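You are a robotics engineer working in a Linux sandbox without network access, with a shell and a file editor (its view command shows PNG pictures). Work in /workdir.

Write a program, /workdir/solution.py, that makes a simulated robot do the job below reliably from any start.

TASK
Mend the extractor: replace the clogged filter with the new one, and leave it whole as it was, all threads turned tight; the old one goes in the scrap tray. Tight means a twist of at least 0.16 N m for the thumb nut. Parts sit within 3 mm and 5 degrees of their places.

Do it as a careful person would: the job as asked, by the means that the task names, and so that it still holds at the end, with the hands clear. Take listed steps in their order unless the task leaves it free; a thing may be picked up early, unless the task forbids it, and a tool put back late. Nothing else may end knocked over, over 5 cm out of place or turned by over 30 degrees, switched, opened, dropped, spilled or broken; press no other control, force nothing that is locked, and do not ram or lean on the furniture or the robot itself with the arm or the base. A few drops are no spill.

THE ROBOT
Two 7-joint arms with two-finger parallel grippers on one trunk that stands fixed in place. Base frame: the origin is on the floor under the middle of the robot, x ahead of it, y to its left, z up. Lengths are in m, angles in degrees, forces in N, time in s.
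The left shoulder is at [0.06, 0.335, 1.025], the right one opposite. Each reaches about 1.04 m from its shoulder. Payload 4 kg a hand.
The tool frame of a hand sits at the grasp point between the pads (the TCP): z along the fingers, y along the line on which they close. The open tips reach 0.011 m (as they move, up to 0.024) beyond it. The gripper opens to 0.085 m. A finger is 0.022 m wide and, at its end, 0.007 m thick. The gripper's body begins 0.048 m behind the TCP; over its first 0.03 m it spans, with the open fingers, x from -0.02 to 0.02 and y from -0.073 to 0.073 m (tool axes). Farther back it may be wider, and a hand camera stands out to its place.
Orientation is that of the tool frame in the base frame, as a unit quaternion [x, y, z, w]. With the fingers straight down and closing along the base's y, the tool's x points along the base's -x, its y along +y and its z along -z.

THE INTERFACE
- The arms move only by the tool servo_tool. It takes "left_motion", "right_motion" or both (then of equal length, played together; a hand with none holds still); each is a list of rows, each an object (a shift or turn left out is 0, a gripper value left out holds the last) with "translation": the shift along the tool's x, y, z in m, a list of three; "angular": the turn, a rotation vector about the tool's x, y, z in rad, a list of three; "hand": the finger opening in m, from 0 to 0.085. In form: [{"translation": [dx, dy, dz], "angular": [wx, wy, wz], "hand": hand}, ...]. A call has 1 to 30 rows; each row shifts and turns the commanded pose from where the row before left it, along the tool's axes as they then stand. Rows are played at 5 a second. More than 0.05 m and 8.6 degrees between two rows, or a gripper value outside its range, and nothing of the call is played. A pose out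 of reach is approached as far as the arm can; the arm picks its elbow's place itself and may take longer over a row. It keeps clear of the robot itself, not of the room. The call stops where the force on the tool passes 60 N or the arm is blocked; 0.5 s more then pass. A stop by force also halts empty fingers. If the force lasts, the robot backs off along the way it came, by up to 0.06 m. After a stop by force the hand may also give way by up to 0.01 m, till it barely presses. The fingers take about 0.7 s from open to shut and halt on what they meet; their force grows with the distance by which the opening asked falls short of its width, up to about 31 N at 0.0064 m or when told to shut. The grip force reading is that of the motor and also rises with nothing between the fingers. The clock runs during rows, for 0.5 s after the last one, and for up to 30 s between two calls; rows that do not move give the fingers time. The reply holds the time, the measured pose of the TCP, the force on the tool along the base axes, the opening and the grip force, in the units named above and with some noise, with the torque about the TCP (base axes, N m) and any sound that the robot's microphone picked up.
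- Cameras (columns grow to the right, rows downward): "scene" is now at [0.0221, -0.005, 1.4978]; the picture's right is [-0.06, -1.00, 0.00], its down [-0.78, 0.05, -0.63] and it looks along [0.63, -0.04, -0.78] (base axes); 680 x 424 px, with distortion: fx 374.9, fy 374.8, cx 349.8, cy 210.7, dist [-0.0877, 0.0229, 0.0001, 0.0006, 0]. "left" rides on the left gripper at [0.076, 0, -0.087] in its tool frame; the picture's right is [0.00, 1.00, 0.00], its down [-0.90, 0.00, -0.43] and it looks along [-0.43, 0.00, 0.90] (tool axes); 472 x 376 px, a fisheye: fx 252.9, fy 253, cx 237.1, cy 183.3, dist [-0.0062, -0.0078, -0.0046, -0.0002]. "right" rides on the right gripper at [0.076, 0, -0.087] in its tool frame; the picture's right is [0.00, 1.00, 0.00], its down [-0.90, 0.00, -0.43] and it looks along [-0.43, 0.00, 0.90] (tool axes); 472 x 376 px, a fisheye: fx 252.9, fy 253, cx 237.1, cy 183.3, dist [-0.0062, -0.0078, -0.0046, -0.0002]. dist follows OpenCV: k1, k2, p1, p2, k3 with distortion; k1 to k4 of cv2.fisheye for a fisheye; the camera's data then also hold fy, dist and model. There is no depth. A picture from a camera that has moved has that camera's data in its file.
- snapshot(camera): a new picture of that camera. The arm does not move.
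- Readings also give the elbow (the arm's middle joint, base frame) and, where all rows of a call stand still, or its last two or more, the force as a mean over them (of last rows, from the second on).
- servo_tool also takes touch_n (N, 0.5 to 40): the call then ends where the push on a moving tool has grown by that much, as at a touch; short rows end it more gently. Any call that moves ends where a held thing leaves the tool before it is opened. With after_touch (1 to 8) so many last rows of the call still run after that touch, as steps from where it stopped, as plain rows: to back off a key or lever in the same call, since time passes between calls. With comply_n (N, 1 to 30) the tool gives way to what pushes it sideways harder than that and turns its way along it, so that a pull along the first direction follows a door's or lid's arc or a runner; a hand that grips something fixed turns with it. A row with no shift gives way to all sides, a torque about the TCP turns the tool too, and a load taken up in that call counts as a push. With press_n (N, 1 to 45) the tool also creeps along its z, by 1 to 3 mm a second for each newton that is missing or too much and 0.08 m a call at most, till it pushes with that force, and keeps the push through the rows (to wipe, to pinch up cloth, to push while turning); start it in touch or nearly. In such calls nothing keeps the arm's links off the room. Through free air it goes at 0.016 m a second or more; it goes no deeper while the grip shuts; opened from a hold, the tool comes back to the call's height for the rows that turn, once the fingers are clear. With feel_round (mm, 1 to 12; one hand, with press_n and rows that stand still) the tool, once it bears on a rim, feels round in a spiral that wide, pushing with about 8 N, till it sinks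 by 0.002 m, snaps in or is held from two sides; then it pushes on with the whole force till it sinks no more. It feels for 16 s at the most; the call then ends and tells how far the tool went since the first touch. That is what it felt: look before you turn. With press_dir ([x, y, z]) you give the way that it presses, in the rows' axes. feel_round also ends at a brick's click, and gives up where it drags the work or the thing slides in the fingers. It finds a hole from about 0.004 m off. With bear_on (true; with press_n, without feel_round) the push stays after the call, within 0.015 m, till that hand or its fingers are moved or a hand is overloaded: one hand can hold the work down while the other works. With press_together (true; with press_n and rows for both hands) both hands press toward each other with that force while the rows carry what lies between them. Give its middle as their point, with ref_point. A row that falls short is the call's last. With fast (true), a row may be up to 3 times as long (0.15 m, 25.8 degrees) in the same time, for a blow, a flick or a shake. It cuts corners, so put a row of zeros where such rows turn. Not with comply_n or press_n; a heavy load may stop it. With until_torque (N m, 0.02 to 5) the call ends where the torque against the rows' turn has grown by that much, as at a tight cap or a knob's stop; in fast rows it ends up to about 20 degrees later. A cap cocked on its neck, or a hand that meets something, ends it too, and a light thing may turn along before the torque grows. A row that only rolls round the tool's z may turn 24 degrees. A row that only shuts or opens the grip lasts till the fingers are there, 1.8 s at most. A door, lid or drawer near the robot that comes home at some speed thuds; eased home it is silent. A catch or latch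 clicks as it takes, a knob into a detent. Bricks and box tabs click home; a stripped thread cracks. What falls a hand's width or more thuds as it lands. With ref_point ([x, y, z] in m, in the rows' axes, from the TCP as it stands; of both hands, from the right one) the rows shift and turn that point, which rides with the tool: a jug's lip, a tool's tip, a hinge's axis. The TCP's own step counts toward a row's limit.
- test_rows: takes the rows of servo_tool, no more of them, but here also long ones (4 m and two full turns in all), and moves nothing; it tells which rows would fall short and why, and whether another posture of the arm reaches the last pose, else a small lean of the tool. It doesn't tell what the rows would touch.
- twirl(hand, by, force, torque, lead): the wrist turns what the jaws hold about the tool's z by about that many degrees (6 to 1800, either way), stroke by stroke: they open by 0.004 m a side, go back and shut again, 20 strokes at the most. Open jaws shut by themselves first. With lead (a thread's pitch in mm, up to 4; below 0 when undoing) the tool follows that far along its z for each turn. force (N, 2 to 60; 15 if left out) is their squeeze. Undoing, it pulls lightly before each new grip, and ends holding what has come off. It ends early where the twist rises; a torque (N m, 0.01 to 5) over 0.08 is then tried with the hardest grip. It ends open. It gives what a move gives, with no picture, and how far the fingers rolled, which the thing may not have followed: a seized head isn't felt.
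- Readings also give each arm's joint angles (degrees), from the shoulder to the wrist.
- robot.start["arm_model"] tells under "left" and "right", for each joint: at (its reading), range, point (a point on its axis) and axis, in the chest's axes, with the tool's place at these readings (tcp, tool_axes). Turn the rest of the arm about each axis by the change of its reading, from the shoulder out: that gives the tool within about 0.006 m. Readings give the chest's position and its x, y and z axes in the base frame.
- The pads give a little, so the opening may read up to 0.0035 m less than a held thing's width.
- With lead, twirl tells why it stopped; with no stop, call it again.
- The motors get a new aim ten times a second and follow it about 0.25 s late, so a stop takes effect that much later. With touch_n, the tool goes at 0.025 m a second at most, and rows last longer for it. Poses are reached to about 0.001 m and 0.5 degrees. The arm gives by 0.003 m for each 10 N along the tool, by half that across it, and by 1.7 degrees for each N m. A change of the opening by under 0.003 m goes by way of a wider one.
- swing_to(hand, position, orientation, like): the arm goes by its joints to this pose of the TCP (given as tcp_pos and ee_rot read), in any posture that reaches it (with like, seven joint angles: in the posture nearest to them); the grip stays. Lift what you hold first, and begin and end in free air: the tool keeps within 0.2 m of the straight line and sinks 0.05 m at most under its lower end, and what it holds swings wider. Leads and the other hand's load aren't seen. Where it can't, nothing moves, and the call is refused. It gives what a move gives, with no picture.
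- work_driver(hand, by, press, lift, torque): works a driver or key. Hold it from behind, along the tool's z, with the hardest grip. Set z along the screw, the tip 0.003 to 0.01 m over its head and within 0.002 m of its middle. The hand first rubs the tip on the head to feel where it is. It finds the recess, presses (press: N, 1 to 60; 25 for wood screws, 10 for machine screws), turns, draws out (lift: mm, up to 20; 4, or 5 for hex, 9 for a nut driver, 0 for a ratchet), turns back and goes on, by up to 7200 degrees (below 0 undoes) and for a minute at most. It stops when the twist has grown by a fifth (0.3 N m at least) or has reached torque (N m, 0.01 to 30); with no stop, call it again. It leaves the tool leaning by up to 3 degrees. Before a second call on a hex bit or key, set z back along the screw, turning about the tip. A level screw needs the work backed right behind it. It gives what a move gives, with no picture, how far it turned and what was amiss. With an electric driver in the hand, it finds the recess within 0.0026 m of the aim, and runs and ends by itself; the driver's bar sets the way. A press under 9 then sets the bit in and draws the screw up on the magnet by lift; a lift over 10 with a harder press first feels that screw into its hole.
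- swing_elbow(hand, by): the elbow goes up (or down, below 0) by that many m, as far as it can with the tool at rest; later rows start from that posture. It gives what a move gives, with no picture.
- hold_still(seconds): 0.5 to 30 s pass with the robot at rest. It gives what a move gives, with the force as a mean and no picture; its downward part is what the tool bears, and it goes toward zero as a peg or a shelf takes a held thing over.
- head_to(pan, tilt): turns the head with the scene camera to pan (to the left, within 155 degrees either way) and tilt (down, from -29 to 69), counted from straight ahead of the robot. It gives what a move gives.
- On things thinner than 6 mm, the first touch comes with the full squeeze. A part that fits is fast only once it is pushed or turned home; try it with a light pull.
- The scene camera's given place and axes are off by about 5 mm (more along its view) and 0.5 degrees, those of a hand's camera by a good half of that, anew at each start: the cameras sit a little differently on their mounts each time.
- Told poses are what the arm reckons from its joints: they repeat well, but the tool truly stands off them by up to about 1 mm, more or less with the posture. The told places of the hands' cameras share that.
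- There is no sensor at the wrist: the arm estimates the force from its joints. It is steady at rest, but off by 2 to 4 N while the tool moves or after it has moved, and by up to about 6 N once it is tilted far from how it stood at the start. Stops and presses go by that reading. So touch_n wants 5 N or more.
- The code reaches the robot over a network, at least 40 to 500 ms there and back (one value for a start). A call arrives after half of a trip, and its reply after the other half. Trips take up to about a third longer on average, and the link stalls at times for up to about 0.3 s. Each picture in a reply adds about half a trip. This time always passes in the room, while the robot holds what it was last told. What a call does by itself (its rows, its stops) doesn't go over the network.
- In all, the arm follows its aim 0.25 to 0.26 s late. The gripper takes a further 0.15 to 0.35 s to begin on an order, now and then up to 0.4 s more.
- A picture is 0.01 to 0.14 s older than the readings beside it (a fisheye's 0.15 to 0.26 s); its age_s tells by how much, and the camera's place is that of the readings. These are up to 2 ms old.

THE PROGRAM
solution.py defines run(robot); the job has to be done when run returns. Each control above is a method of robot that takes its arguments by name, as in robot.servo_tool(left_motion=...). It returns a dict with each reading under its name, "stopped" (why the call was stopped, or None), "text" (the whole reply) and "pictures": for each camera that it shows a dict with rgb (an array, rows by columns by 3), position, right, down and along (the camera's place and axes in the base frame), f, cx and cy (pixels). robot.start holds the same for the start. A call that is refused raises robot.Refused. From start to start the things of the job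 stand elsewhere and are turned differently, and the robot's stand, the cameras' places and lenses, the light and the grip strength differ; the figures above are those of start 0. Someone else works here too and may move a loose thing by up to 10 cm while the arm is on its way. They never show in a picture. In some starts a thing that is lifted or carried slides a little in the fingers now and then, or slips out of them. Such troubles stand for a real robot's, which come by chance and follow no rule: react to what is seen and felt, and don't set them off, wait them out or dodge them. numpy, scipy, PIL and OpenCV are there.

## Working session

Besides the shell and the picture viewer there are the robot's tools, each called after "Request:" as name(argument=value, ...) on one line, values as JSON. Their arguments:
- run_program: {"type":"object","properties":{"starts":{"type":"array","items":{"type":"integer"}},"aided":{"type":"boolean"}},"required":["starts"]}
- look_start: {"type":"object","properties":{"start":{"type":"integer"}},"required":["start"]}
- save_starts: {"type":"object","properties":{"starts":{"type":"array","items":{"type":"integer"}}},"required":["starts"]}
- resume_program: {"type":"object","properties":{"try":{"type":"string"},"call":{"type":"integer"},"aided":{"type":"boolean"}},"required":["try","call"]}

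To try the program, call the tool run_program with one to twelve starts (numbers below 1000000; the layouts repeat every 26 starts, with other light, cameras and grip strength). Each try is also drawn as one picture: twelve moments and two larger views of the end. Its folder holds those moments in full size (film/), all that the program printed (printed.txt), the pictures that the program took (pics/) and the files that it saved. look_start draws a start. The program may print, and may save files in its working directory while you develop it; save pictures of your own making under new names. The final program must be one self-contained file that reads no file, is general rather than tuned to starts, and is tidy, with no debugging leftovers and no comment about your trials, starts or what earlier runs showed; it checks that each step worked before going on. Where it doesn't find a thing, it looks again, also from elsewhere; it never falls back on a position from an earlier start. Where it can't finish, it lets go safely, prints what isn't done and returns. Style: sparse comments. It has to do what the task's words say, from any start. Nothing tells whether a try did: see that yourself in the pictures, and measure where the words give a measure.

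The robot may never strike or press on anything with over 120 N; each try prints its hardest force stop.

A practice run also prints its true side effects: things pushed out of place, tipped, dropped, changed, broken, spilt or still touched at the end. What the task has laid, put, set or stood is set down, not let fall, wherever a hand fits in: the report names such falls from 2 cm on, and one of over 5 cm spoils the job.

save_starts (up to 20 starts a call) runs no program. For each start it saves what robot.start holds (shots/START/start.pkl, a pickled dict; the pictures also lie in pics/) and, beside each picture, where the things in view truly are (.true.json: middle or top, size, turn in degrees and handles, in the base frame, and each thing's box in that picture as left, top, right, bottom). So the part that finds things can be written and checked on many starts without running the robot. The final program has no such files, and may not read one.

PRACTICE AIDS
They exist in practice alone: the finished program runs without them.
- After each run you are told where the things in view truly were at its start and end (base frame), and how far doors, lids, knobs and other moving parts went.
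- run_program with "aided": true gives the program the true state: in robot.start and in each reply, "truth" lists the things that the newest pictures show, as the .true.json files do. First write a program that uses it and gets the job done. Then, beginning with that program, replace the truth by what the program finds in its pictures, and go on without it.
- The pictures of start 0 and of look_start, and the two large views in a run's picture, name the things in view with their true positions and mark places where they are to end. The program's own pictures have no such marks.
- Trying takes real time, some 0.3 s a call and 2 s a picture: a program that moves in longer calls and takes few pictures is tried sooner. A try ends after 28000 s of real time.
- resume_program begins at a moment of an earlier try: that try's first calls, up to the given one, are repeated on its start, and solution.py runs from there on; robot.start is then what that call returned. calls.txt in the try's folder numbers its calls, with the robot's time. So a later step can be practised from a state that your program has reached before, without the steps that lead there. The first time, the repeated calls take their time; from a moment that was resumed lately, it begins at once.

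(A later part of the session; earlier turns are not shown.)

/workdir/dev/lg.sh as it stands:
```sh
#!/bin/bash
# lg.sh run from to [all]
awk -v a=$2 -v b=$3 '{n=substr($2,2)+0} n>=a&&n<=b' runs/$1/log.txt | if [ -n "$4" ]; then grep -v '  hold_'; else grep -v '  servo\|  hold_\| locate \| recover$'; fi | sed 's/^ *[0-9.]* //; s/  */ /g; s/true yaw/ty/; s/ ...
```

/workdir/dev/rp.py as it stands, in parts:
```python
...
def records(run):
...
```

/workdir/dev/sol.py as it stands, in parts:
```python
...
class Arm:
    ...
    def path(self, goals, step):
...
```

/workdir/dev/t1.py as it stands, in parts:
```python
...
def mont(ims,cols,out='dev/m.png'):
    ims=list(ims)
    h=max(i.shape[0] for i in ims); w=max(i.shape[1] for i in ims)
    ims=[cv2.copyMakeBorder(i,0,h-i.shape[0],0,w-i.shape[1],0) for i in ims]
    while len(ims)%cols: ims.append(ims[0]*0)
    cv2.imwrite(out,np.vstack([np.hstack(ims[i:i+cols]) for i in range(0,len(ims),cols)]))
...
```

```bash
cd /workdir; n=$(grep -m1 'take_up left' runs/015_start12/log.txt | sed 's/.*#\([0-9]*\).*/\1/'); W=170 dev/lg.sh 015_start12 $n $((n+12)) all; W=150 dev/lg.sh 015_start12 $((n+12)) $((n+45)) | head -24; echo; n=$(grep -m1 'slipped' runs/015_start21/log.txt | sed 's/.*#\([0-9]*\).*/\1/'); W=170 dev/lg.sh 015_start21 $((n-7)) $((n+16)) all
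```

```text
#181 servo l 1 [597.9, -106.4, 806.2] q3,7 -3.9 55.0 f [-0.8, -0.3, -1.0] tz -0.13 gap 0.0081 33.0 
#181 take_up left old
#182 servo l 9 {'touch_n': 12} [597.7, -105.6, 836.2] q3,7 -4.0 54.6 f [-0.8, 0.6, -2.9] tz -0.25 gap 0.0081 32.8 
#183 servo l 3 [597.6, -105.5, 874.8] q3,7 -4.1 54.1 f [0.2, -1.0, -1.9] tz -0.08 gap 0.0081 32.9 
#185 hold old change [0.1, 0.1, 0.4] [-0.0, 0.6, 0.0] 0.87 1 [597.6, -104.7, 871.8] y89.8 t0.4 ERR [-0.4, 0.3, -1.2] ty -90.0 tilt 0
#185 locate left scrap tray
#186 servo l 10 [473.3, 77.4, 874.5] q3,7 -6.1 65.7 f [0.4, -0.7, -1.7] tz -0.09 gap 0.0081 32.6 
#188 sight scrap tray [576.5, 77.5, 768.7] y-1.7 t0.0 ['0.94/0.62'] others ['0.80', '0.80'] 12 ERR [-0.5, -0.5, -1.3] ty -92.0 tilt 0
#188 set_down left [564.5, 77.8, 755.1] y-1.7 t0.0 
#188 hover left [564.5, 77.8, 755.1] y-1.7 t0.0 
#189 servo l 10 [565.5, 76.7, 793.7] q3,7 -4.8 71.8 f [-0.4, 0.4, -2.5] tz -0.07 gap 0.0081 33.0 
#191 hold old change [-0.6, 0.2, 4.6] [-0.0, -0.2, -0.1] 0.84 1 [565.1, 77.5, 785.8] y88.4 t0.4 ERR [-0.9, 0.5, -0.2] ty -92.0 tilt 0
#192 servo l 2 [564.0, 78.1, 783.2] q3,7 -5.0 72.0 f [-1.1, -1.7, -2.5] tz -0.03 gap 0.0081 32.7 
#193 servo l 11 {'touch_n': 6} [565.0, 77.4, 764.1] q3,7 -5.2 72.3 f [0.4, -0.6, -1.1] tz 0.08 gap 0.0081 32.3 row 11 : touch 
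#194 release left
#199 sight extractor None [] others ['0.98', '0.98'] 12 
#199 sight old [564.9, 78.3, 755.7] y88.3 t0.0 ['0.87/1.00'] others ['0.60', '0.59'] 12 ERR [-0.1, 0.3, -0.3] ty -92.0 tilt 0
#202 sight scrap tray [577.2, 77.9, 768.8] y178.2 t0.0 ['0.96/0.95'] others ['0.60', '0.60'] 12 ERR [0.2, -0.1, -1.2] ty -92.0 tilt 0
#206 sight extractor None [] others ['0.57', '0.56'] 12 
#206 sight new filter [639.5, -326.7, 750.4] y99.9 t0.0 ['0.86/1.00'] others ['0.61', '0.57'] 12 ERR [-1.5, 0.3, -1.6] ty -80.0 tilt 0
#206 pick right new filter [597.4, -105.4, 803.2] y89.9 t0.0
#209 sight new filter None [] others ['0.64', '0.63'] 149 
#209 !! pick Setback('the new filter is no longer there')
#214 sight extractor None [] others ['0.59', '0.58'] 12 
#214 sight new filter [666.2, -393.4, 750.0] y99.0 t0.0 ['0.86/0.94'] others ['0.62', '0.61'] 12 ERR [-1.8, 0.6, -2.0] ty -81.0 tilt 0
#217 sight extractor None [] others ['0.65', '0.64'] 12 
#217 sight new filter [666.5, -393.3, 750.3] y98.9 t0.0 ['0.84/1.00'] others ['0.67', '0.57'] 12 ERR [-1.5, 0.7, -1.7] ty -81.0 tilt 0
#217 pick right new filter [597.4, -105.4, 803.2] y89.9 t0.0
#220 sight new filter [667.0, -393.7, 751.1] y99.0 t0.0 ['0.84/0.72'] others ['0.55', '0.53'] 12 ERR [-1.0, 0.3, -0.9] ty -81.0 tilt 0
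#226 take_up right new filter

#246 servo r 2 [439.4, -313.7, 765.7] q3,7 -13.0 73.2 f [0.3, -0.3, -0.8] tz 0.07 gap 0.0472 0.0 
#247 servo r 3 [438.8, -314.8, 766.8] q3,7 -13.2 73.8 f [0.6, 0.1, -1.0] tz 0.16 gap 0.0472 0.1 
#248 servo r 3 [439.1, -313.4, 766.2] q3,7 -12.9 73.0 f [1.0, 0.8, -0.1] tz 0.02 gap 0.0472 0.3 
#249 servo r 3 [438.3, -314.9, 766.9] q3,7 -13.1 73.4 f [0.4, -0.4, 0.0] tz 0.09 gap 0.0472 0.0 
#250 servo r 11 {'touch_n': 7} [438.5, -315.3, 743.5] q3,7 -11.2 72.0 f [1.5, 0.1, -0.2] tz 0.17 gap 0.0472 0.1 
#251 servo r 1 [438.5, -314.3, 743.5] q3,7 -11.3 72.0 f [0.5, 0.7, 0.2] tz 0.08 gap 0.0256 38.7 
#251 take_up right nut
#252 servo r 5 {'touch_n': 7} [438.1, -315.1, 754.8] q3,7 -10.8 74.1 f [0.4, -0.3, -0.6] tz 0.06 gap 0.0256 38.9 
#253 servo r 8 [438.1, -314.8, 878.0] q3,7 -16.9 79.4 f [0.3, 0.5, -0.4] tz 0.0 gap 0.0 31.8 [('heard', 'thud')]
#253 !! take_up Setback('the nut slipped out of the fingers')
#253 recover
#254 servo r 1 [438.2, -314.8, 877.7] q3,7 -16.9 79.4 f [0.2, 0.4, -1.1] tz -0.01 gap 0.0141 0.0 
#254 locate right nut
#255 servo r 3 [437.8, -325.3, 875.6] q3,7 -21.2 96.2 f [0.6, -0.6, -0.7] tz 0.15 gap 0.0851 0.0 
#257 sight nut [489.3, -329.4, 758.2] y0.0 t0.0 ['0.75/1.00'] others ['0.49', '0.44'] 27 ERR [-1.7, 0.6, 0.2] ty -37.0 tilt 180
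#258 servo r 3 [489.4, -362.3, 876.7] q3,7 -19.7 98.6 f [-0.3, -0.3, 0.0] tz 0.11 gap 0.0851 0.0 
#260 sight nut [490.4, -329.7, 758.3] y0.0 t0.0 ['0.90/1.00'] others ['0.47', '0.45'] 27 ERR [-0.6, 0.3, 0.3] ty -37.0 tilt 180
#260 pick right nut
#261 servo r 8 [490.8, -329.4, 766.2] q3,7 -12.0 78.1 f [0.1, 0.3, -0.1] tz 0.05 gap 0.0472 0.0 
#263 sight nut None [] others ['0.45', '0.44'] 18 
#263 !! pick Setback('the nut is no longer there')
#263 recover
#264 servo r 7 [491.6, -329.5, 876.4] q3,7 -16.1 81.5 f [0.9, 0.2, -0.8] tz 0.04 gap 0.0472 0.0 
#264 locate right nut
#265 servo r 3 [490.6, -362.3, 877.0] q3,7 -18.9 99.3 f [1.5, 0.3, -0.1] tz 0.1 gap 0.0851 0.1 
#267 sight nut [490.5, -329.8, 758.3] y0.0 t0.0 ['0.92/1.00'] others ['0.48', '0.48'] 27 ERR [-0.5, 0.2, 0.3] ty -37.0 tilt 180
#267 pick right nut
#268 servo r 8 [489.5, -329.8, 765.0] q3,7 -11.4 78.7 f [0.6, 0.6, -0.4] tz 0.24 gap 0.0472 0.1 
```

```bash
cd /workdir; n=$(grep -m1 'slipped' runs/015_start12/log.txt | sed 's/.*#\([0-9]*\).*/\1/'); W=170 dev/lg.sh 015_start12 $((n-8)) $((n+3)) all;  W=150 dev/lg.sh 015_start12 $((n+3)) $((n+45)) | head -16; echo; n=$(grep -m1 'not seen in the f' runs/015_start15/log.txt | sed 's/.*#\([0-9]*\).*/\1/'); W=170 dev/lg.sh 015_start15 $((n-9)) $((n+50)) | head -40
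cat > dev/t42.py <<'E'
import sys; sys.path[:0]=['dev']
from rp import *
ims=[]
for a in sys.argv[2:]:
    run,ns=a.split(':'); R=records(run)
    for n in map(int,ns.split(',')):
        r=min(R,key=lambda r:abs(r['n']-n)); im=cv2.imread(r['file'])
        if im.shape[1]>500: im=cv2.resize(im,(472,294))
        cv2.putText(im,f"{run[9:]} {r['n']}",(5,20),0,0.6,(0,255,0),2); ims.append(im)
mont(ims,int(sys.argv[1]))
E
```

```text
#58 sight nut [597.4, -32.3, 845.3] y0.0 t0.0 ['0.83/1.00'] others ['0.34', '0.33'] 9 ERR [-0.6, -0.3, -0.7] ty -14.0 tilt 0
#59 twirl r 0 {'by': -720, 'force': 30, 'lead': -1.0} [596.7, -32.2, 838.2] q3,7 -39.0 162.0 f [1.1, -0.1, 1.0] tz -0.04 gap 0.0251 32.5 it has come off its thread and is
#59 take_up right nut
#60 servo r 5 {'touch_n': 7} [596.5, -32.6, 851.0] q3,7 -39.3 162.4 f [0.1, -0.2, -0.3] tz -0.02 gap 0.0251 32.9 
#61 servo r 3 [596.1, -32.5, 874.6] q3,7 -39.8 163.1 f [0.6, -0.8, 0.1] tz -0.06 gap 0.0251 32.9 
#63 hold nut change [0.4, 0.1, 0.2] [-0.0, 0.3, 0.0] 0.82 1 [595.6, -32.6, 887.3] y30.1 t0.3 ERR [-1.4, -0.6, -0.7] ty -104.0 tilt 1
#63 set_down right [481.3, -183.4, 757.1] y90.0 t0.0 
#63 hover right [481.3, -183.4, 757.1] y90.0 t0.0 
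#64 servo r 27 [481.3, -184.8, 788.7] q3,7 -2.6 23.9 f [0.5, 0.4, 0.4] tz -0.03 gap 0.0 26.8 row 27 : the held thing left the tool [('heard', 'thud, thud')]
#65 !! hover Setback('the nut slipped out of the fingers')
#65 recover
#66 servo r 1 [481.6, -184.6, 789.2] q3,7 -2.6 23.9 f [0.6, 0.3, 0.1] tz -0.01 gap 0.0139 0.1 
#67 servo r 6 [481.3, -184.3, 875.7] q3,7 -3.4 24.2 f [0.9, 0.2, -0.4] tz 0.02 gap 0.0139 0.1 
#67 locate right nut
#68 servo r 8 [482.6, -203.8, 874.8] q3,7 -20.9 77.7 f [0.6, 0.4, 0.3] tz 0.04 gap 0.0849 0.1 
#70 sight nut None [] others [] 0 
#73 sight nut [669.0, -200.4, 757.1] y-0.0 t0.0 ['0.85/1.00'] others ['0.73', '0.73'] 36 ERR [71.0, -22.4, -82.9] ty -90.0 tilt 0
#76 sight nut None [] others ['0.52', '0.50'] 27 
#79 sight nut None [] others ['0.56', '0.54'] 18 
#82 sight nut None [] others ['0.59', '0.59'] 9 
#85 sight nut [816.5, -178.5, 839.1] y0.0 t0.0 ['0.66/0.77'] others ['0.79', '0.74'] 18 ERR [218.5, -0.5, -0.9] ty -90.0 tilt 0
#88 sight nut [835.3, -94.6, 839.0] y0.0 t0.0 ['0.63/1.00'] others ['0.62', '0.56'] 54 ERR [237.3, 83.4, -1.0] ty -90.0 tilt 0
#91 sight nut None [] others ['0.84', '0.84'] 117 
#94 sight nut [869.9, -97.4, 757.1] y0.0 t0.0 ['0.62/1.00'] others ['0.70', '0.70'] 99 ERR [271.9, 80.6, -82.9] ty -90.0 tilt 0
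#97 sight nut None [] others ['0.60', '0.58'] 81 
#100 sight nut [877.1, -96.5, 757.1] y0.0 t0.0 ['0.63/1.00'] others ['0.55', '0.53'] 81 ERR [279.1, 81.5, -82.9] ty -90.0 tilt 0
#100 unscrew right nut
#103 sight guard [596.9, -105.2, 821.0] y90.2 t0.0 ['0.84/0.88'] others ['0.59', '0.59'] 22 ERR [-1.1, -0.2, -1.0] ty -90.0 tilt 0
#106 sight nut [597.4, -178.2, 838.9] y0.0 t0.0 ['0.90/1.00'] others ['0.38', '0.36'] 9 ERR [-0.6, -0.2, -1.1] ty -90.0 tilt 0
#110 sight nut [597.5, -178.1, 839.3] y-0.0 t0.0 ['0.85/1.00'] others ['0.36', '0.35'] 9 ERR [-0.5, -0.1, -0.7] ty -90.0 tilt 0

#241 take_up right nut
#245 hold nut change [0.1, 0.6, 0.0] [-0.0, 0.1, 0.0] 0.76 1 [583.9, -108.7, 891.8] y-0.0 t0.1 ERR [-0.1, 0.3, -0.2] ty -136.0 tilt 0
#245 fit_onto right guard 
#248 sight guard [698.1, -54.6, 822.4] y90.2 t0.0 ['0.89/0.74'] others ['0.64', '0.64'] 22 ERR [0.1, 0.4, 0.4] ty -90.0 tilt 0
#248 hold nut change [0.0, 0.0, 0.0] [0.0, 0.0, 0.0] 0.41 31 [699.5, -123.4, 891.0] y-89.7 t0.2 ERR [0.5, -0.4, -13.0] ty 135.0 tilt 0
#248 !! fit_onto Setback('the nut is not seen in the fingers')
#249 set_down right [590.3, -164.9, 758.0] y90.0 t0.0 
#249 hover right [590.3, -164.9, 758.0] y90.0 t0.0 
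#252 hold nut change [0.0, 0.0, 0.0] [0.0, 0.0, 0.0] 0.43 31 [589.8, -165.6, 793.0] y-104.6 t0.3 ERR [0.8, -0.6, -13.0] ty 120.0 tilt 1
#252 !! hover Setback('the nut is not seen in the fingers')
#253 set_down right [590.3, -164.9, 758.0] y90.0 t0.0 
#253 hover right [590.3, -164.9, 758.0] y90.0 t0.0 
#256 hold nut change [-0.1, 0.2, -12.0] [0.0, -0.0, -0.0] 0.77 31 [591.0, -164.8, 805.5] y-105.0 t0.3 ERR [1.0, -0.8, -0.5] ty 120.0 tilt 0
#261 set_down right [582.3, -100.9, 758.0] y90.0 t0.0 
#261 hover right [582.3, -100.9, 758.0] y90.0 t0.0 
#265 hold nut change [0.2, 0.1, -0.3] [0.0, -0.3, -0.0] 0.75 31 [582.1, -99.8, 793.2] y-0.3 t0.7 ERR [0.1, 1.2, -0.8] ty -136.0 tilt 0
#270 set_down right [654.3, -204.9, 758.0] y90.0 t0.0 
#270 hover right [654.3, -204.9, 758.0] y90.0 t0.0 
#274 hold nut change [0.2, -0.0, -0.1] [0.0, -0.1, 0.0] 0.79 1 [654.2, -205.2, 793.8] y-90.1 t0.5 ERR [1.2, -0.2, -0.2] ty 135.0 tilt 0
#280 release right
#285 sight nut [652.4, -203.9, 758.0] y0.0 t0.0 ['0.95/1.00'] others ['0.45', '0.41'] 27 ERR [-0.6, 0.1, 0.0] ty 135.0 tilt 0
#285 pick right nut
#288 sight nut [653.5, -203.9, 758.1] y-0.0 t0.0 ['0.88/1.00'] others ['0.40', '0.29'] 27 ERR [0.5, 0.1, 0.1] ty 135.0 tilt 0
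#293 take_up right nut
#297 hold nut change [-0.0, 0.5, -0.0] [-0.0, 0.1, -0.0] 0.81 1 [653.7, -204.4, 887.9] y180.0 t0.1 ERR [0.7, 0.6, -0.1] ty 134.0 tilt 0
#297 fit_onto right guard 
```

```bash
cd /workdir; python dev/t42.py 4 015_start12:70,73,76,82,85,91 015_start21:257,260,263 015_start15:245,248,252; grep 'hold thumb nut\|hold guard\|hold clogged\|hold new' runs/01[45]*/log.txt | awk -F'change ' '{split($2,a,/[][, ]+/); if (a[2]^2+a[3]^2+a[4]^2>4 || a[5]^2+a[6]^2+a[7]^2>9) print $0}' | sed 's/runs.//; s/.log.txt: *[0-9.]*//; s/  */ /g' | cut -c1-150
```

```text
014_start1 #161 hold clogged filter change [-0.7, 0.0, 4.0] [0.0, -0.4, -0.1] 0.90 1 [582.9, 242.9, 787.4] y103.3 t0.4 ERR [-1.1, -0.1, -0.6] true yaw
014_start11 #141 hold guard change [-0.8, -0.1, 5.0] [-0.0, 0.1, 0.0] 0.86 1 [441.3, -106.2, 773.3] y90.1 t0.2 ERR [0.3, -0.2, 0.3] true yaw -90.0 til
014_start11 #169 hold clogged filter change [-0.6, 0.1, 3.2] [0.0, -0.5, -0.0] 0.90 1 [671.3, 257.6, 787.8] y82.9 t0.2 ERR [0.3, -0.4, -0.2] true yaw 
014_start11 #206 hold new filter change [-0.6, -0.1, 4.6] [0.0, 0.7, 0.1] 0.65 31 [457.0, 54.7, 782.9] y89.9 t0.8 ERR [0.0, 0.7, -0.1] true yaw 90.0 t
014_start2 #282 hold clogged filter change [-0.2, -1.6, 1.7] [0.0, -0.3, -0.3] 0.67 31 [582.6, 90.9, 871.8] y91.0 t11.7 ERR [2.6, -0.1, -0.2] true yaw
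014_start2 #361 hold guard change [-0.8, 0.1, 4.6] [0.0, 0.2, 0.3] 0.79 1 [549.2, -245.2, 867.7] y89.7 t0.2 ERR [0.2, -0.2, 0.7] true yaw -90.0 tilt 0
014_start6 #161 hold clogged filter change [-0.7, 0.1, 4.5] [-0.0, 0.3, -0.1] 0.78 1 [672.4, 212.0, 786.4] y95.3 t0.5 ERR [-0.6, -0.0, -0.6] true yaw 
014_start6 #216 hold new filter change [-0.8, 0.0, 6.6] [-0.0, 0.4, 0.1] 0.72 31 [526.6, -379.2, 782.0] y89.9 t0.3 ERR [-0.4, 0.8, -1.0] true yaw -90.
014_start6 #251 hold guard change [-0.4, 0.0, 2.4] [0.0, -0.1, 0.0] 0.75 1 [587.0, -5.4, 869.3] y90.2 t0.3 ERR [0.0, -0.4, 0.3] true yaw -90.0 tilt 0
014_start9 #62 hold thumb nut change [-0.9, 0.1, -4.8] [0.0, 1.3, -0.0] 0.92 31 [539.7, 59.2, 798.0] y105.3 t1.5 ERR [-0.3, 1.2, -1.0] true yaw 30.0 t
014_start9 #203 hold new filter change [-5.4, 0.0, -0.8] [0.0, -0.6, -0.0] 0.63 31 [602.1, -298.7, 781.6] y9.8 t0.6 ERR [0.1, -0.7, -0.4] true yaw 10.
014_start9 #240 hold guard change [-0.4, 0.0, 3.3] [0.0, 0.2, -0.0] 0.81 1 [537.4, -55.0, 869.3] y90.1 t0.2 ERR [0.4, 0.0, 1.3] true yaw -90.0 tilt 0
014_start9 #273 hold thumb nut change [-2.4, -0.0, -0.5] [-0.0, 0.2, -0.0] 0.78 1 [648.6, -130.9, 860.9] y0.1 t0.1 ERR [0.6, -0.9, -2.1] true yaw 135.
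014_start9 #355 hold thumb nut change [1.5, 0.1, -2.1] [-0.0, 0.3, 0.0] 0.69 31 [648.4, 13.5, 893.0] y-15.0 t0.4 ERR [0.4, -0.5, 2.0] true yaw 15.0 ti
015_start12 #163 hold guard change [-0.5, 0.1, 3.9] [0.0, 0.2, 0.0] 0.90 1 [481.0, -310.5, 773.8] y90.0 t0.2 ERR [-1.0, 0.5, -0.2] true yaw -90.0 tilt
015_start12 #191 hold clogged filter change [-0.6, 0.2, 4.6] [-0.0, -0.2, -0.1] 0.84 1 [565.1, 77.5, 785.8] y88.4 t0.4 ERR [-0.9, 0.5, -0.2] true yaw 
015_start13 #283 hold thumb nut change [0.3, -0.1, 2.0] [-0.0, 2.6, -0.0] 0.79 31 [653.3, -83.0, 886.7] y9.9 t2.7 ERR [1.3, -1.0, 0.7] true yaw 87.0 t
015_start14 #102 hold thumb nut change [-1.5, 0.7, 2.7] [-0.0, 0.7, -0.0] 0.85 31 [698.4, -127.2, 886.8] y10.1 t0.6 ERR [1.4, 0.8, -1.2] true yaw -122
015_start14 #152 hold clogged filter change [-1.5, -0.4, 4.5] [-0.0, -2.0, 0.2] 0.88 1 [698.1, -54.4, 866.5] y89.3 t1.9 ERR [0.1, 1.6, 0.5] true yaw -
015_start14 #191 hold new filter change [-0.9, -0.0, 6.9] [0.0, -0.1, -0.0] 0.80 31 [558.4, -357.3, 781.5] y90.0 t0.4 ERR [0.4, -0.3, 0.5] true yaw -9
015_start15 #101 hold thumb nut change [-0.2, 0.7, 2.3] [0.0, 1.3, 0.0] 0.83 31 [697.0, -127.3, 887.0] y10.0 t1.4 ERR [0.0, 0.7, -0.0] true yaw -128.0
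015_start15 #256 hold thumb nut change [-0.1, 0.2, -12.0] [0.0, -0.0, -0.0] 0.77 31 [591.0, -164.8, 805.5] y-105.0 t0.3 ERR [1.0, -0.8, -0.5] true yaw
015_start19 #165 hold clogged filter change [-0.6, 0.1, 2.8] [0.0, -0.2, -0.1] 0.81 31 [600.7, 221.4, 788.0] y89.8 t0.4 ERR [-0.3, 0.4, -0.0] true yaw
015_start21 #61 hold thumb nut change [-1.7, 0.1, 2.3] [0.0, 1.6, -0.0] 0.88 31 [480.4, 44.8, 791.1] y105.4 t1.5 ERR [-0.6, 0.8, 0.1] true yaw 24.0 ti
015_start25 #142 hold guard change [-0.8, -0.0, 6.3] [0.0, 0.2, 0.1] 0.80 31 [560.2, -321.6, 772.1] y90.3 t0.1 ERR [-0.8, 0.4, 0.1] true yaw -90.0 til
015_start25 #226 hold guard change [-0.8, -0.1, 5.1] [0.0, -0.1, 0.0] 0.76 31 [561.6, -320.1, 866.7] y89.8 t0.1 ERR [0.6, -0.1, 0.7] true yaw -90.0 ti
```

View /workdir/dev/m.png

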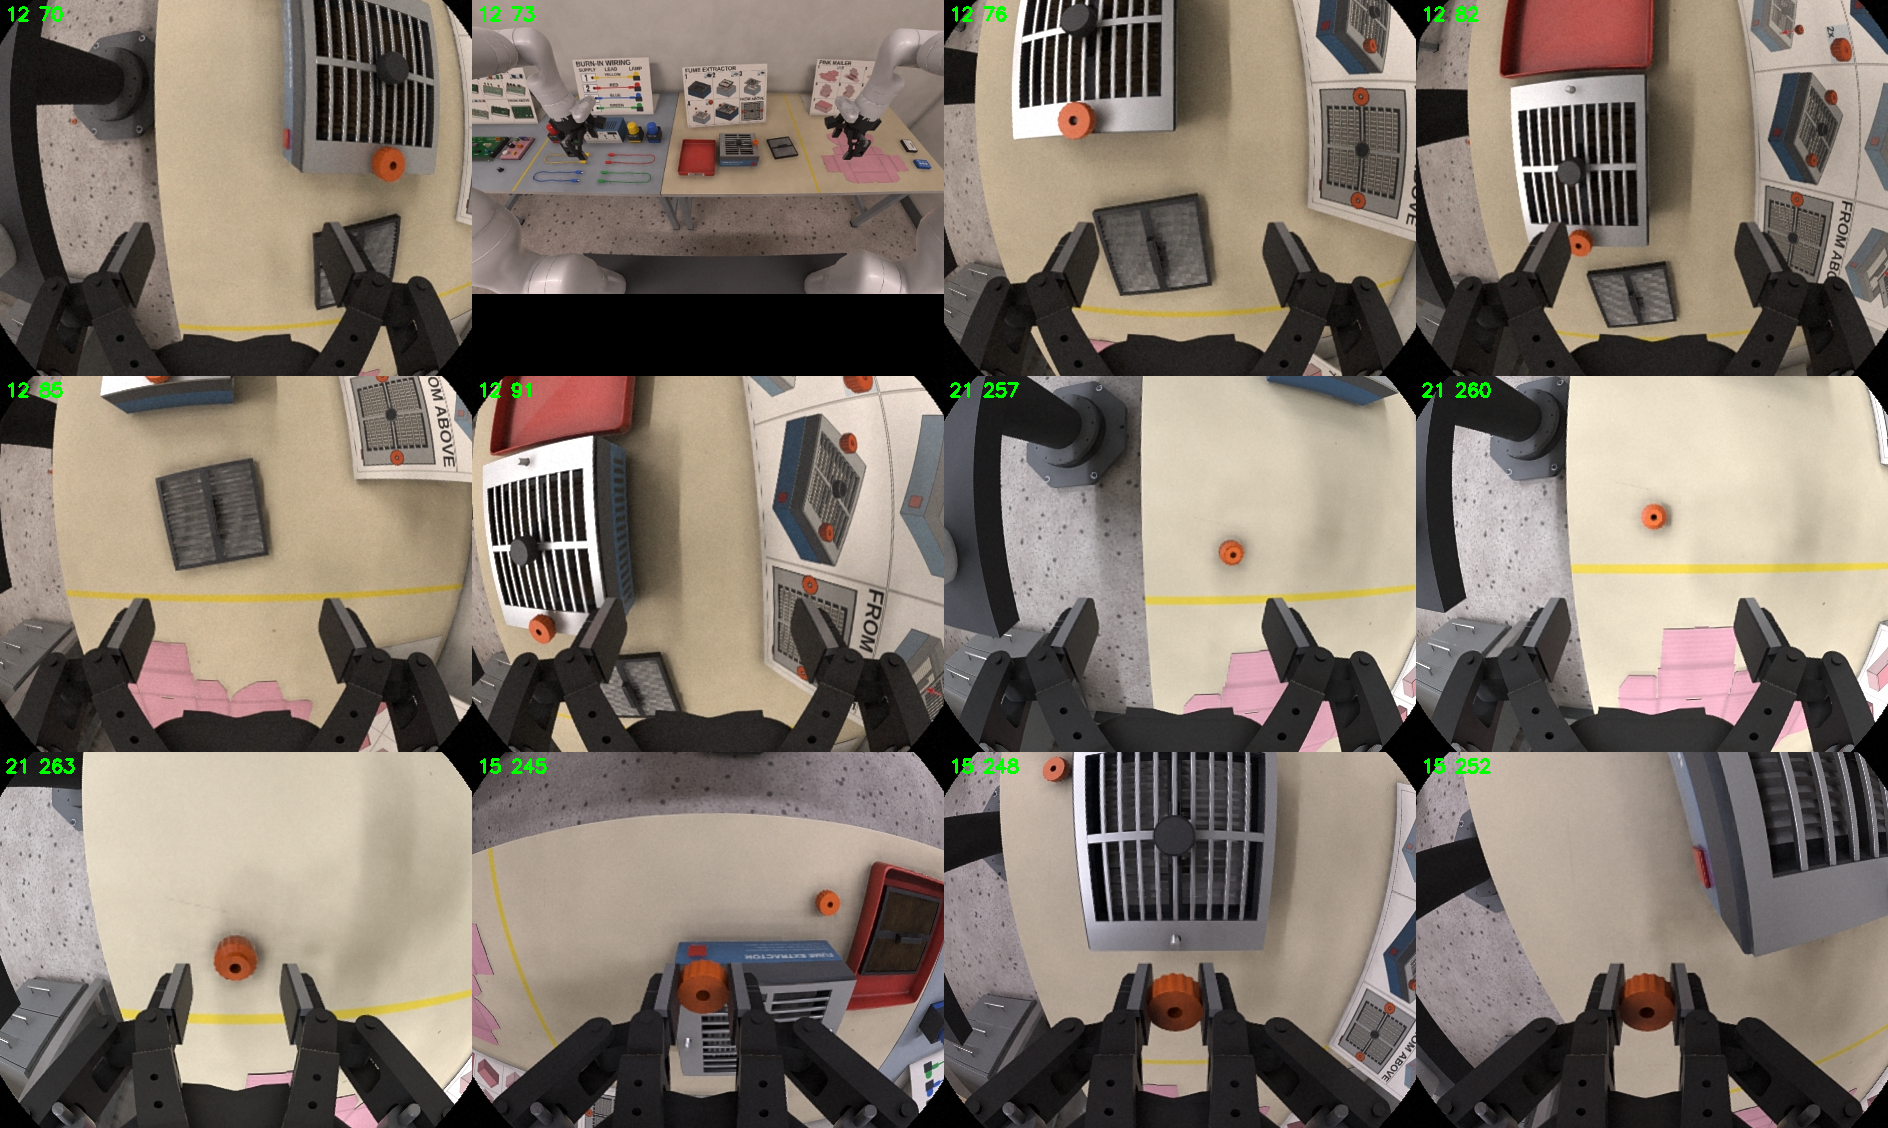

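```bash
cd /workdir; for s in 13 19 20 23 25; do echo "== $s"; grep -B2 -A1 '!! calibrate' runs/015_start$s/log.txt | grep -v 'recover\|locate' | sed 's/^ *[0-9.]* //; s/  */ /g' | cut -c1-150;  grep ' camera ' runs/015_start$s/log.txt | sed 's/^ *[0-9.]* //; s/  */ /g; s/table.*shift.*\] \[/[/' | cut -c1-100; done; n=$(grep -m1 'unscrew right' runs/015_start13/log.txt | sed 's/.*#\([0-9]*\).*/\1/'); W=210 dev/lg.sh 015_start13 $((n+2)) $((n+42)) all | sed 's/q3,7 [-0-9.]* //' | grep -v ' servo . [123] \[' 
```

```text
== 13
#8 servo r 25 [652.6, -14.4, 889.7] q3,7 -21.2 60.3 f [-1.1, -1.8, 0.1] tz -0.04 gap 0.0851 0.1 
#10 sight guard [653.3, -5.5, 819.5] y90.0 t0.7 ['0.79/0.94'] others ['0.58', '0.58'] 159 ERR [5.3, -0.5, -2.5] true yaw -90.0 tilt 0
#10 !! calibrate Setback('the guard is not where it was')
#20 camera [77.0, -3.4, -113.3] [649.5, -5.6, 821.9] y90.0 t0.0
#27 camera [76.1, 2.9, -112.5] [647.7, -5.5, 821.9] y90.0 t0.0
== 19
#8 servo r 25 [600.4, -17.9, 888.1] q3,7 -35.7 50.7 f [1.3, -0.3, -0.4] tz -0.07 gap 0.0853 0.0 
#10 sight guard [600.3, -8.2, 817.7] y89.8 t0.3 ['0.78/0.94'] others ['0.61', '0.61'] 159 ERR [2.3, -3.2, -4.3] true yaw -90.0 tilt 0
#10 !! calibrate Setback('the guard is not where it was')
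#21 camera [80.7, -4.1, -113.5] [596.5, -5.7, 821.3] y89.9 t0.0
#28 camera [76.9, 0.9, -109.3] [597.7, -4.8, 821.3] y90.2 t0.0
== 20
#19 servo l 25 [648.5, 8.1, 875.6] q3,7 -19.1 60.4 f [-1.4, 1.0, -1.1] tz 0.1 gap 0.0853 0.1 
#21 sight guard [648.1, -5.8, 828.4] y90.1 t0.1 ['0.77/0.86'] others ['0.53', '0.44'] 22 ERR [0.1, -0.8, 6.4] true yaw -90.0 tilt 0
#21 !! calibrate Setback('the guard is not where it was')
#14 camera [79.3, 1.9, -111.6] [648.0, -5.5, 821.8] y90.1 t0.0
#28 camera [74.7, 0.6, -105.1] [648.2, -4.8, 821.8] y90.1 t0.0
== 23
#22 servo r 25 [673.7, 66.7, 877.5] q3,7 -10.9 59.0 f [-1.1, 0.5, 1.7] tz -0.17 gap 0.0853 0.0 
#24 sight guard [701.1, 95.1, 827.3] y90.3 t0.0 ['0.75/0.92'] others ['0.60', '0.53'] 22 ERR [3.1, 0.1, 5.3] true yaw -90.0 tilt 0
#24 !! calibrate Setback('the guard is not where it was')
#17 camera [73.7, 5.2, -107.3] [698.4, 94.7, 823.4] y89.9 t0.0
#31 camera [75.5, -2.6, -106.8] [697.8, 95.0, 823.4] y90.3 t0.0
== 25
#11 servo r 3 [679.8, -124.0, 873.2] q3,7 -42.9 61.3 f [-1.2, -0.6, 0.1] tz 0.13 gap 0.0851 0.1 
#13 sight guard [702.6, -100.7, 826.7] y90.1 t0.3 ['0.76/0.90'] others ['0.60', '0.59'] 159 ERR [4.6, 4.3, 4.7] true yaw -90.0 tilt 0
#13 !! calibrate Setback('the guard is not where it was')
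--
#26 servo l 24 [638.0, -64.4, 874.3] q3,7 18.2 -120.6 f [1.0, 3.8, -1.0] tz 0.07 gap 0.0851 0.1 
#29 servo l 24 [637.9, -64.4, 875.2] q3,7 -1.2 55.6 f [1.4, 2.0, -2.1] tz 0.13 gap 0.0851 0.2 
#31 !! calibrate Setback('the guard was moved')
#24 camera [72.0, -5.0, -106.7] [698.3, -105.0, 821.9] y90.2 t0.0
#38 camera [71.2, 0.3, -106.6] [697.4, -104.7, 821.9] y90.3 t0.0
#75 servo r 15 [647.3, -18.6, 874.5] 62.6 f [-1.4, -1.9, -0.4] tz -0.1 gap 0.0851 0.1 
#77 sight guard [648.9, -5.4, 822.2] y90.2 t0.1 ['0.83/0.90'] others ['0.61', '0.59'] 22 ERR [0.9, -0.4, 0.2] ty -90.0 tilt 0
#78 servo r 5 [649.8, -78.8, 846.5] 62.0 f [0.1, -0.8, 0.9] tz -0.18 gap 0.038 0.1 
#80 sight nut [648.9, -78.4, 840.2] y-0.0 t0.0 ['0.89/1.00'] others ['0.38', '0.32'] 9 ERR [0.9, -0.4, 0.2] ty -90.0 tilt 0
#81 servo r 9 {'touch_n': 7} [650.2, -78.4, 827.7] 61.8 f [-0.2, -1.4, 0.1] tz -0.11 gap 0.038 0.1 
#82 servo r 10 [650.0, -78.2, 827.6] -107.1 f [-0.3, 0.2, 0.8] tz -0.09 gap 0.038 0.0 
#84 sight nut [649.7, -78.9, 840.8] y-0.0 t0.0 ['0.80/1.00'] others ['0.45', '0.42'] 18 ERR [1.7, -0.9, 0.8] ty -90.0 tilt 0
#85 servo r 26 [649.6, -78.4, 829.2] -106.8 f [-0.2, -1.5, 0.7] tz 0.02 gap 0.0384 0.0 
#86 servo r 26 [649.8, -78.9, 830.2] -110.7 f [0.2, -0.6, 1.1] tz 0.01 gap 0.038 0.0 
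#87 servo r 26 [649.6, -77.9, 830.9] -108.8 f [0.1, -0.9, 0.9] tz 0.02 gap 0.0376 0.0 
#89 sight nut [650.5, -79.5, 843.3] y0.0 t0.0 ['0.82/1.00'] others ['0.42', '0.41'] 18 ERR [1.5, -1.5, 1.3] ty 29.0 tilt 0
#91 servo r 26 [650.9, -79.4, 830.9] -109.0 f [0.1, 0.0, 0.9] tz -0.08 gap 0.0384 0.0 
#92 servo r 26 [651.1, -79.2, 831.9] -109.0 f [-0.8, -0.2, 0.3] tz -0.08 gap 0.038 0.0 
#95 servo r 26 [650.8, -79.5, 833.1] -108.6 f [-0.6, -1.2, 1.0] tz -0.01 gap 0.0384 0.1 
#97 sight nut [651.4, -80.2, 845.7] y-0.0 t0.0 ['0.85/1.00'] others ['0.47', '0.40'] 18 ERR [1.4, -1.2, 0.7] ty 149.0 tilt 0
#98 servo r 26 [650.9, -79.4, 834.0] -108.6 f [-0.2, -1.3, 1.0] tz 0.17 gap 0.0384 0.0 
#100 servo r 26 [650.5, -79.9, 834.4] -108.6 f [0.0, -1.0, 0.6] tz -0.12 gap 0.038 0.2 
#101 servo r 4 [650.9, -80.3, 834.5] -74.0 f [0.1, -1.0, -0.6] tz -0.15 gap 0.038 0.0 
#103 sight nut [651.0, -79.7, 846.6] y0.0 t0.0 ['0.85/1.00'] others ['0.38', '0.37'] 9 ERR [1.0, -0.7, 0.6] ty -30.0 tilt 0
#105 twirl r 0 {'by': -720, 'force': 30, 'lead': -1.0} [651.1, -79.8, 834.7] -76.3 f [-0.2, -1.0, 0.0] tz -0.04 gap 0.0388 0.1 it turns too hard, or the strokes slip, at about 0.53 N m [('fingers roll
#108 sight nut [651.5, -80.1, 846.8] y0.0 t0.0 ['0.81/1.00'] others ['0.39', '0.37'] 9 ERR [1.5, -1.1, 0.8] ty -31.0 tilt 0
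#112 twirl r 0 {'by': -720, 'force': 30, 'lead': -1.0} [650.8, -78.9, 834.8] 67.5 f [0.4, 0.5, -0.6] tz 0.09 gap 0.0395 0.0 [('fingers rolled', -521.0), ('strokes', 6)]
#114 servo r 8 [650.6, -79.1, 834.6] -59.1 f [0.3, -1.1, -0.6] tz -0.13 gap 0.0376 0.1 
```

```bash
cd /workdir; ls; ls dev tries 2>/dev/null | head -120; wc -l src/*; cat build.sh
```

```text
__pycache__
build.sh
dev
pics
runs
shots
solution.py
src
start0
dev:
col.py
ed.py
lg.sh
lib0.py
lib1.py
m.png
m2.png
meas.py
mnt.py
mont.py
ov.py
ov0.png
ov1.png
ov2.png
rp.py
sol.py
src_013
src_014
t1.py
t2.py
t20.py
t21.py
t22.py
t23.py
t24.py
t3.py
t30.py
t31.py
t32.py
t33.py
t34.py
t35.py
t36.py
t37.py
t38.py
t39.py
t4.py
t40.py
t41.py
t42.py
t5.py
t6.py
t7.py
t8.py
t9.py
top.py
  395 src/a_vision.py
  154 src/b_arm.py
  800 src/c_job.py
   87 src/z_debug.py
 1436 total
#!/bin/bash
cd /workdir; cat src/a_vision.py src/b_arm.py src/c_job.py > dev/sol.py
if [ "$1" = final ]; then cp dev/sol.py solution.py; else cat dev/sol.py src/z_debug.py > solution.py; fi
python -m py_compile solution.py && wc -l solution.py
```

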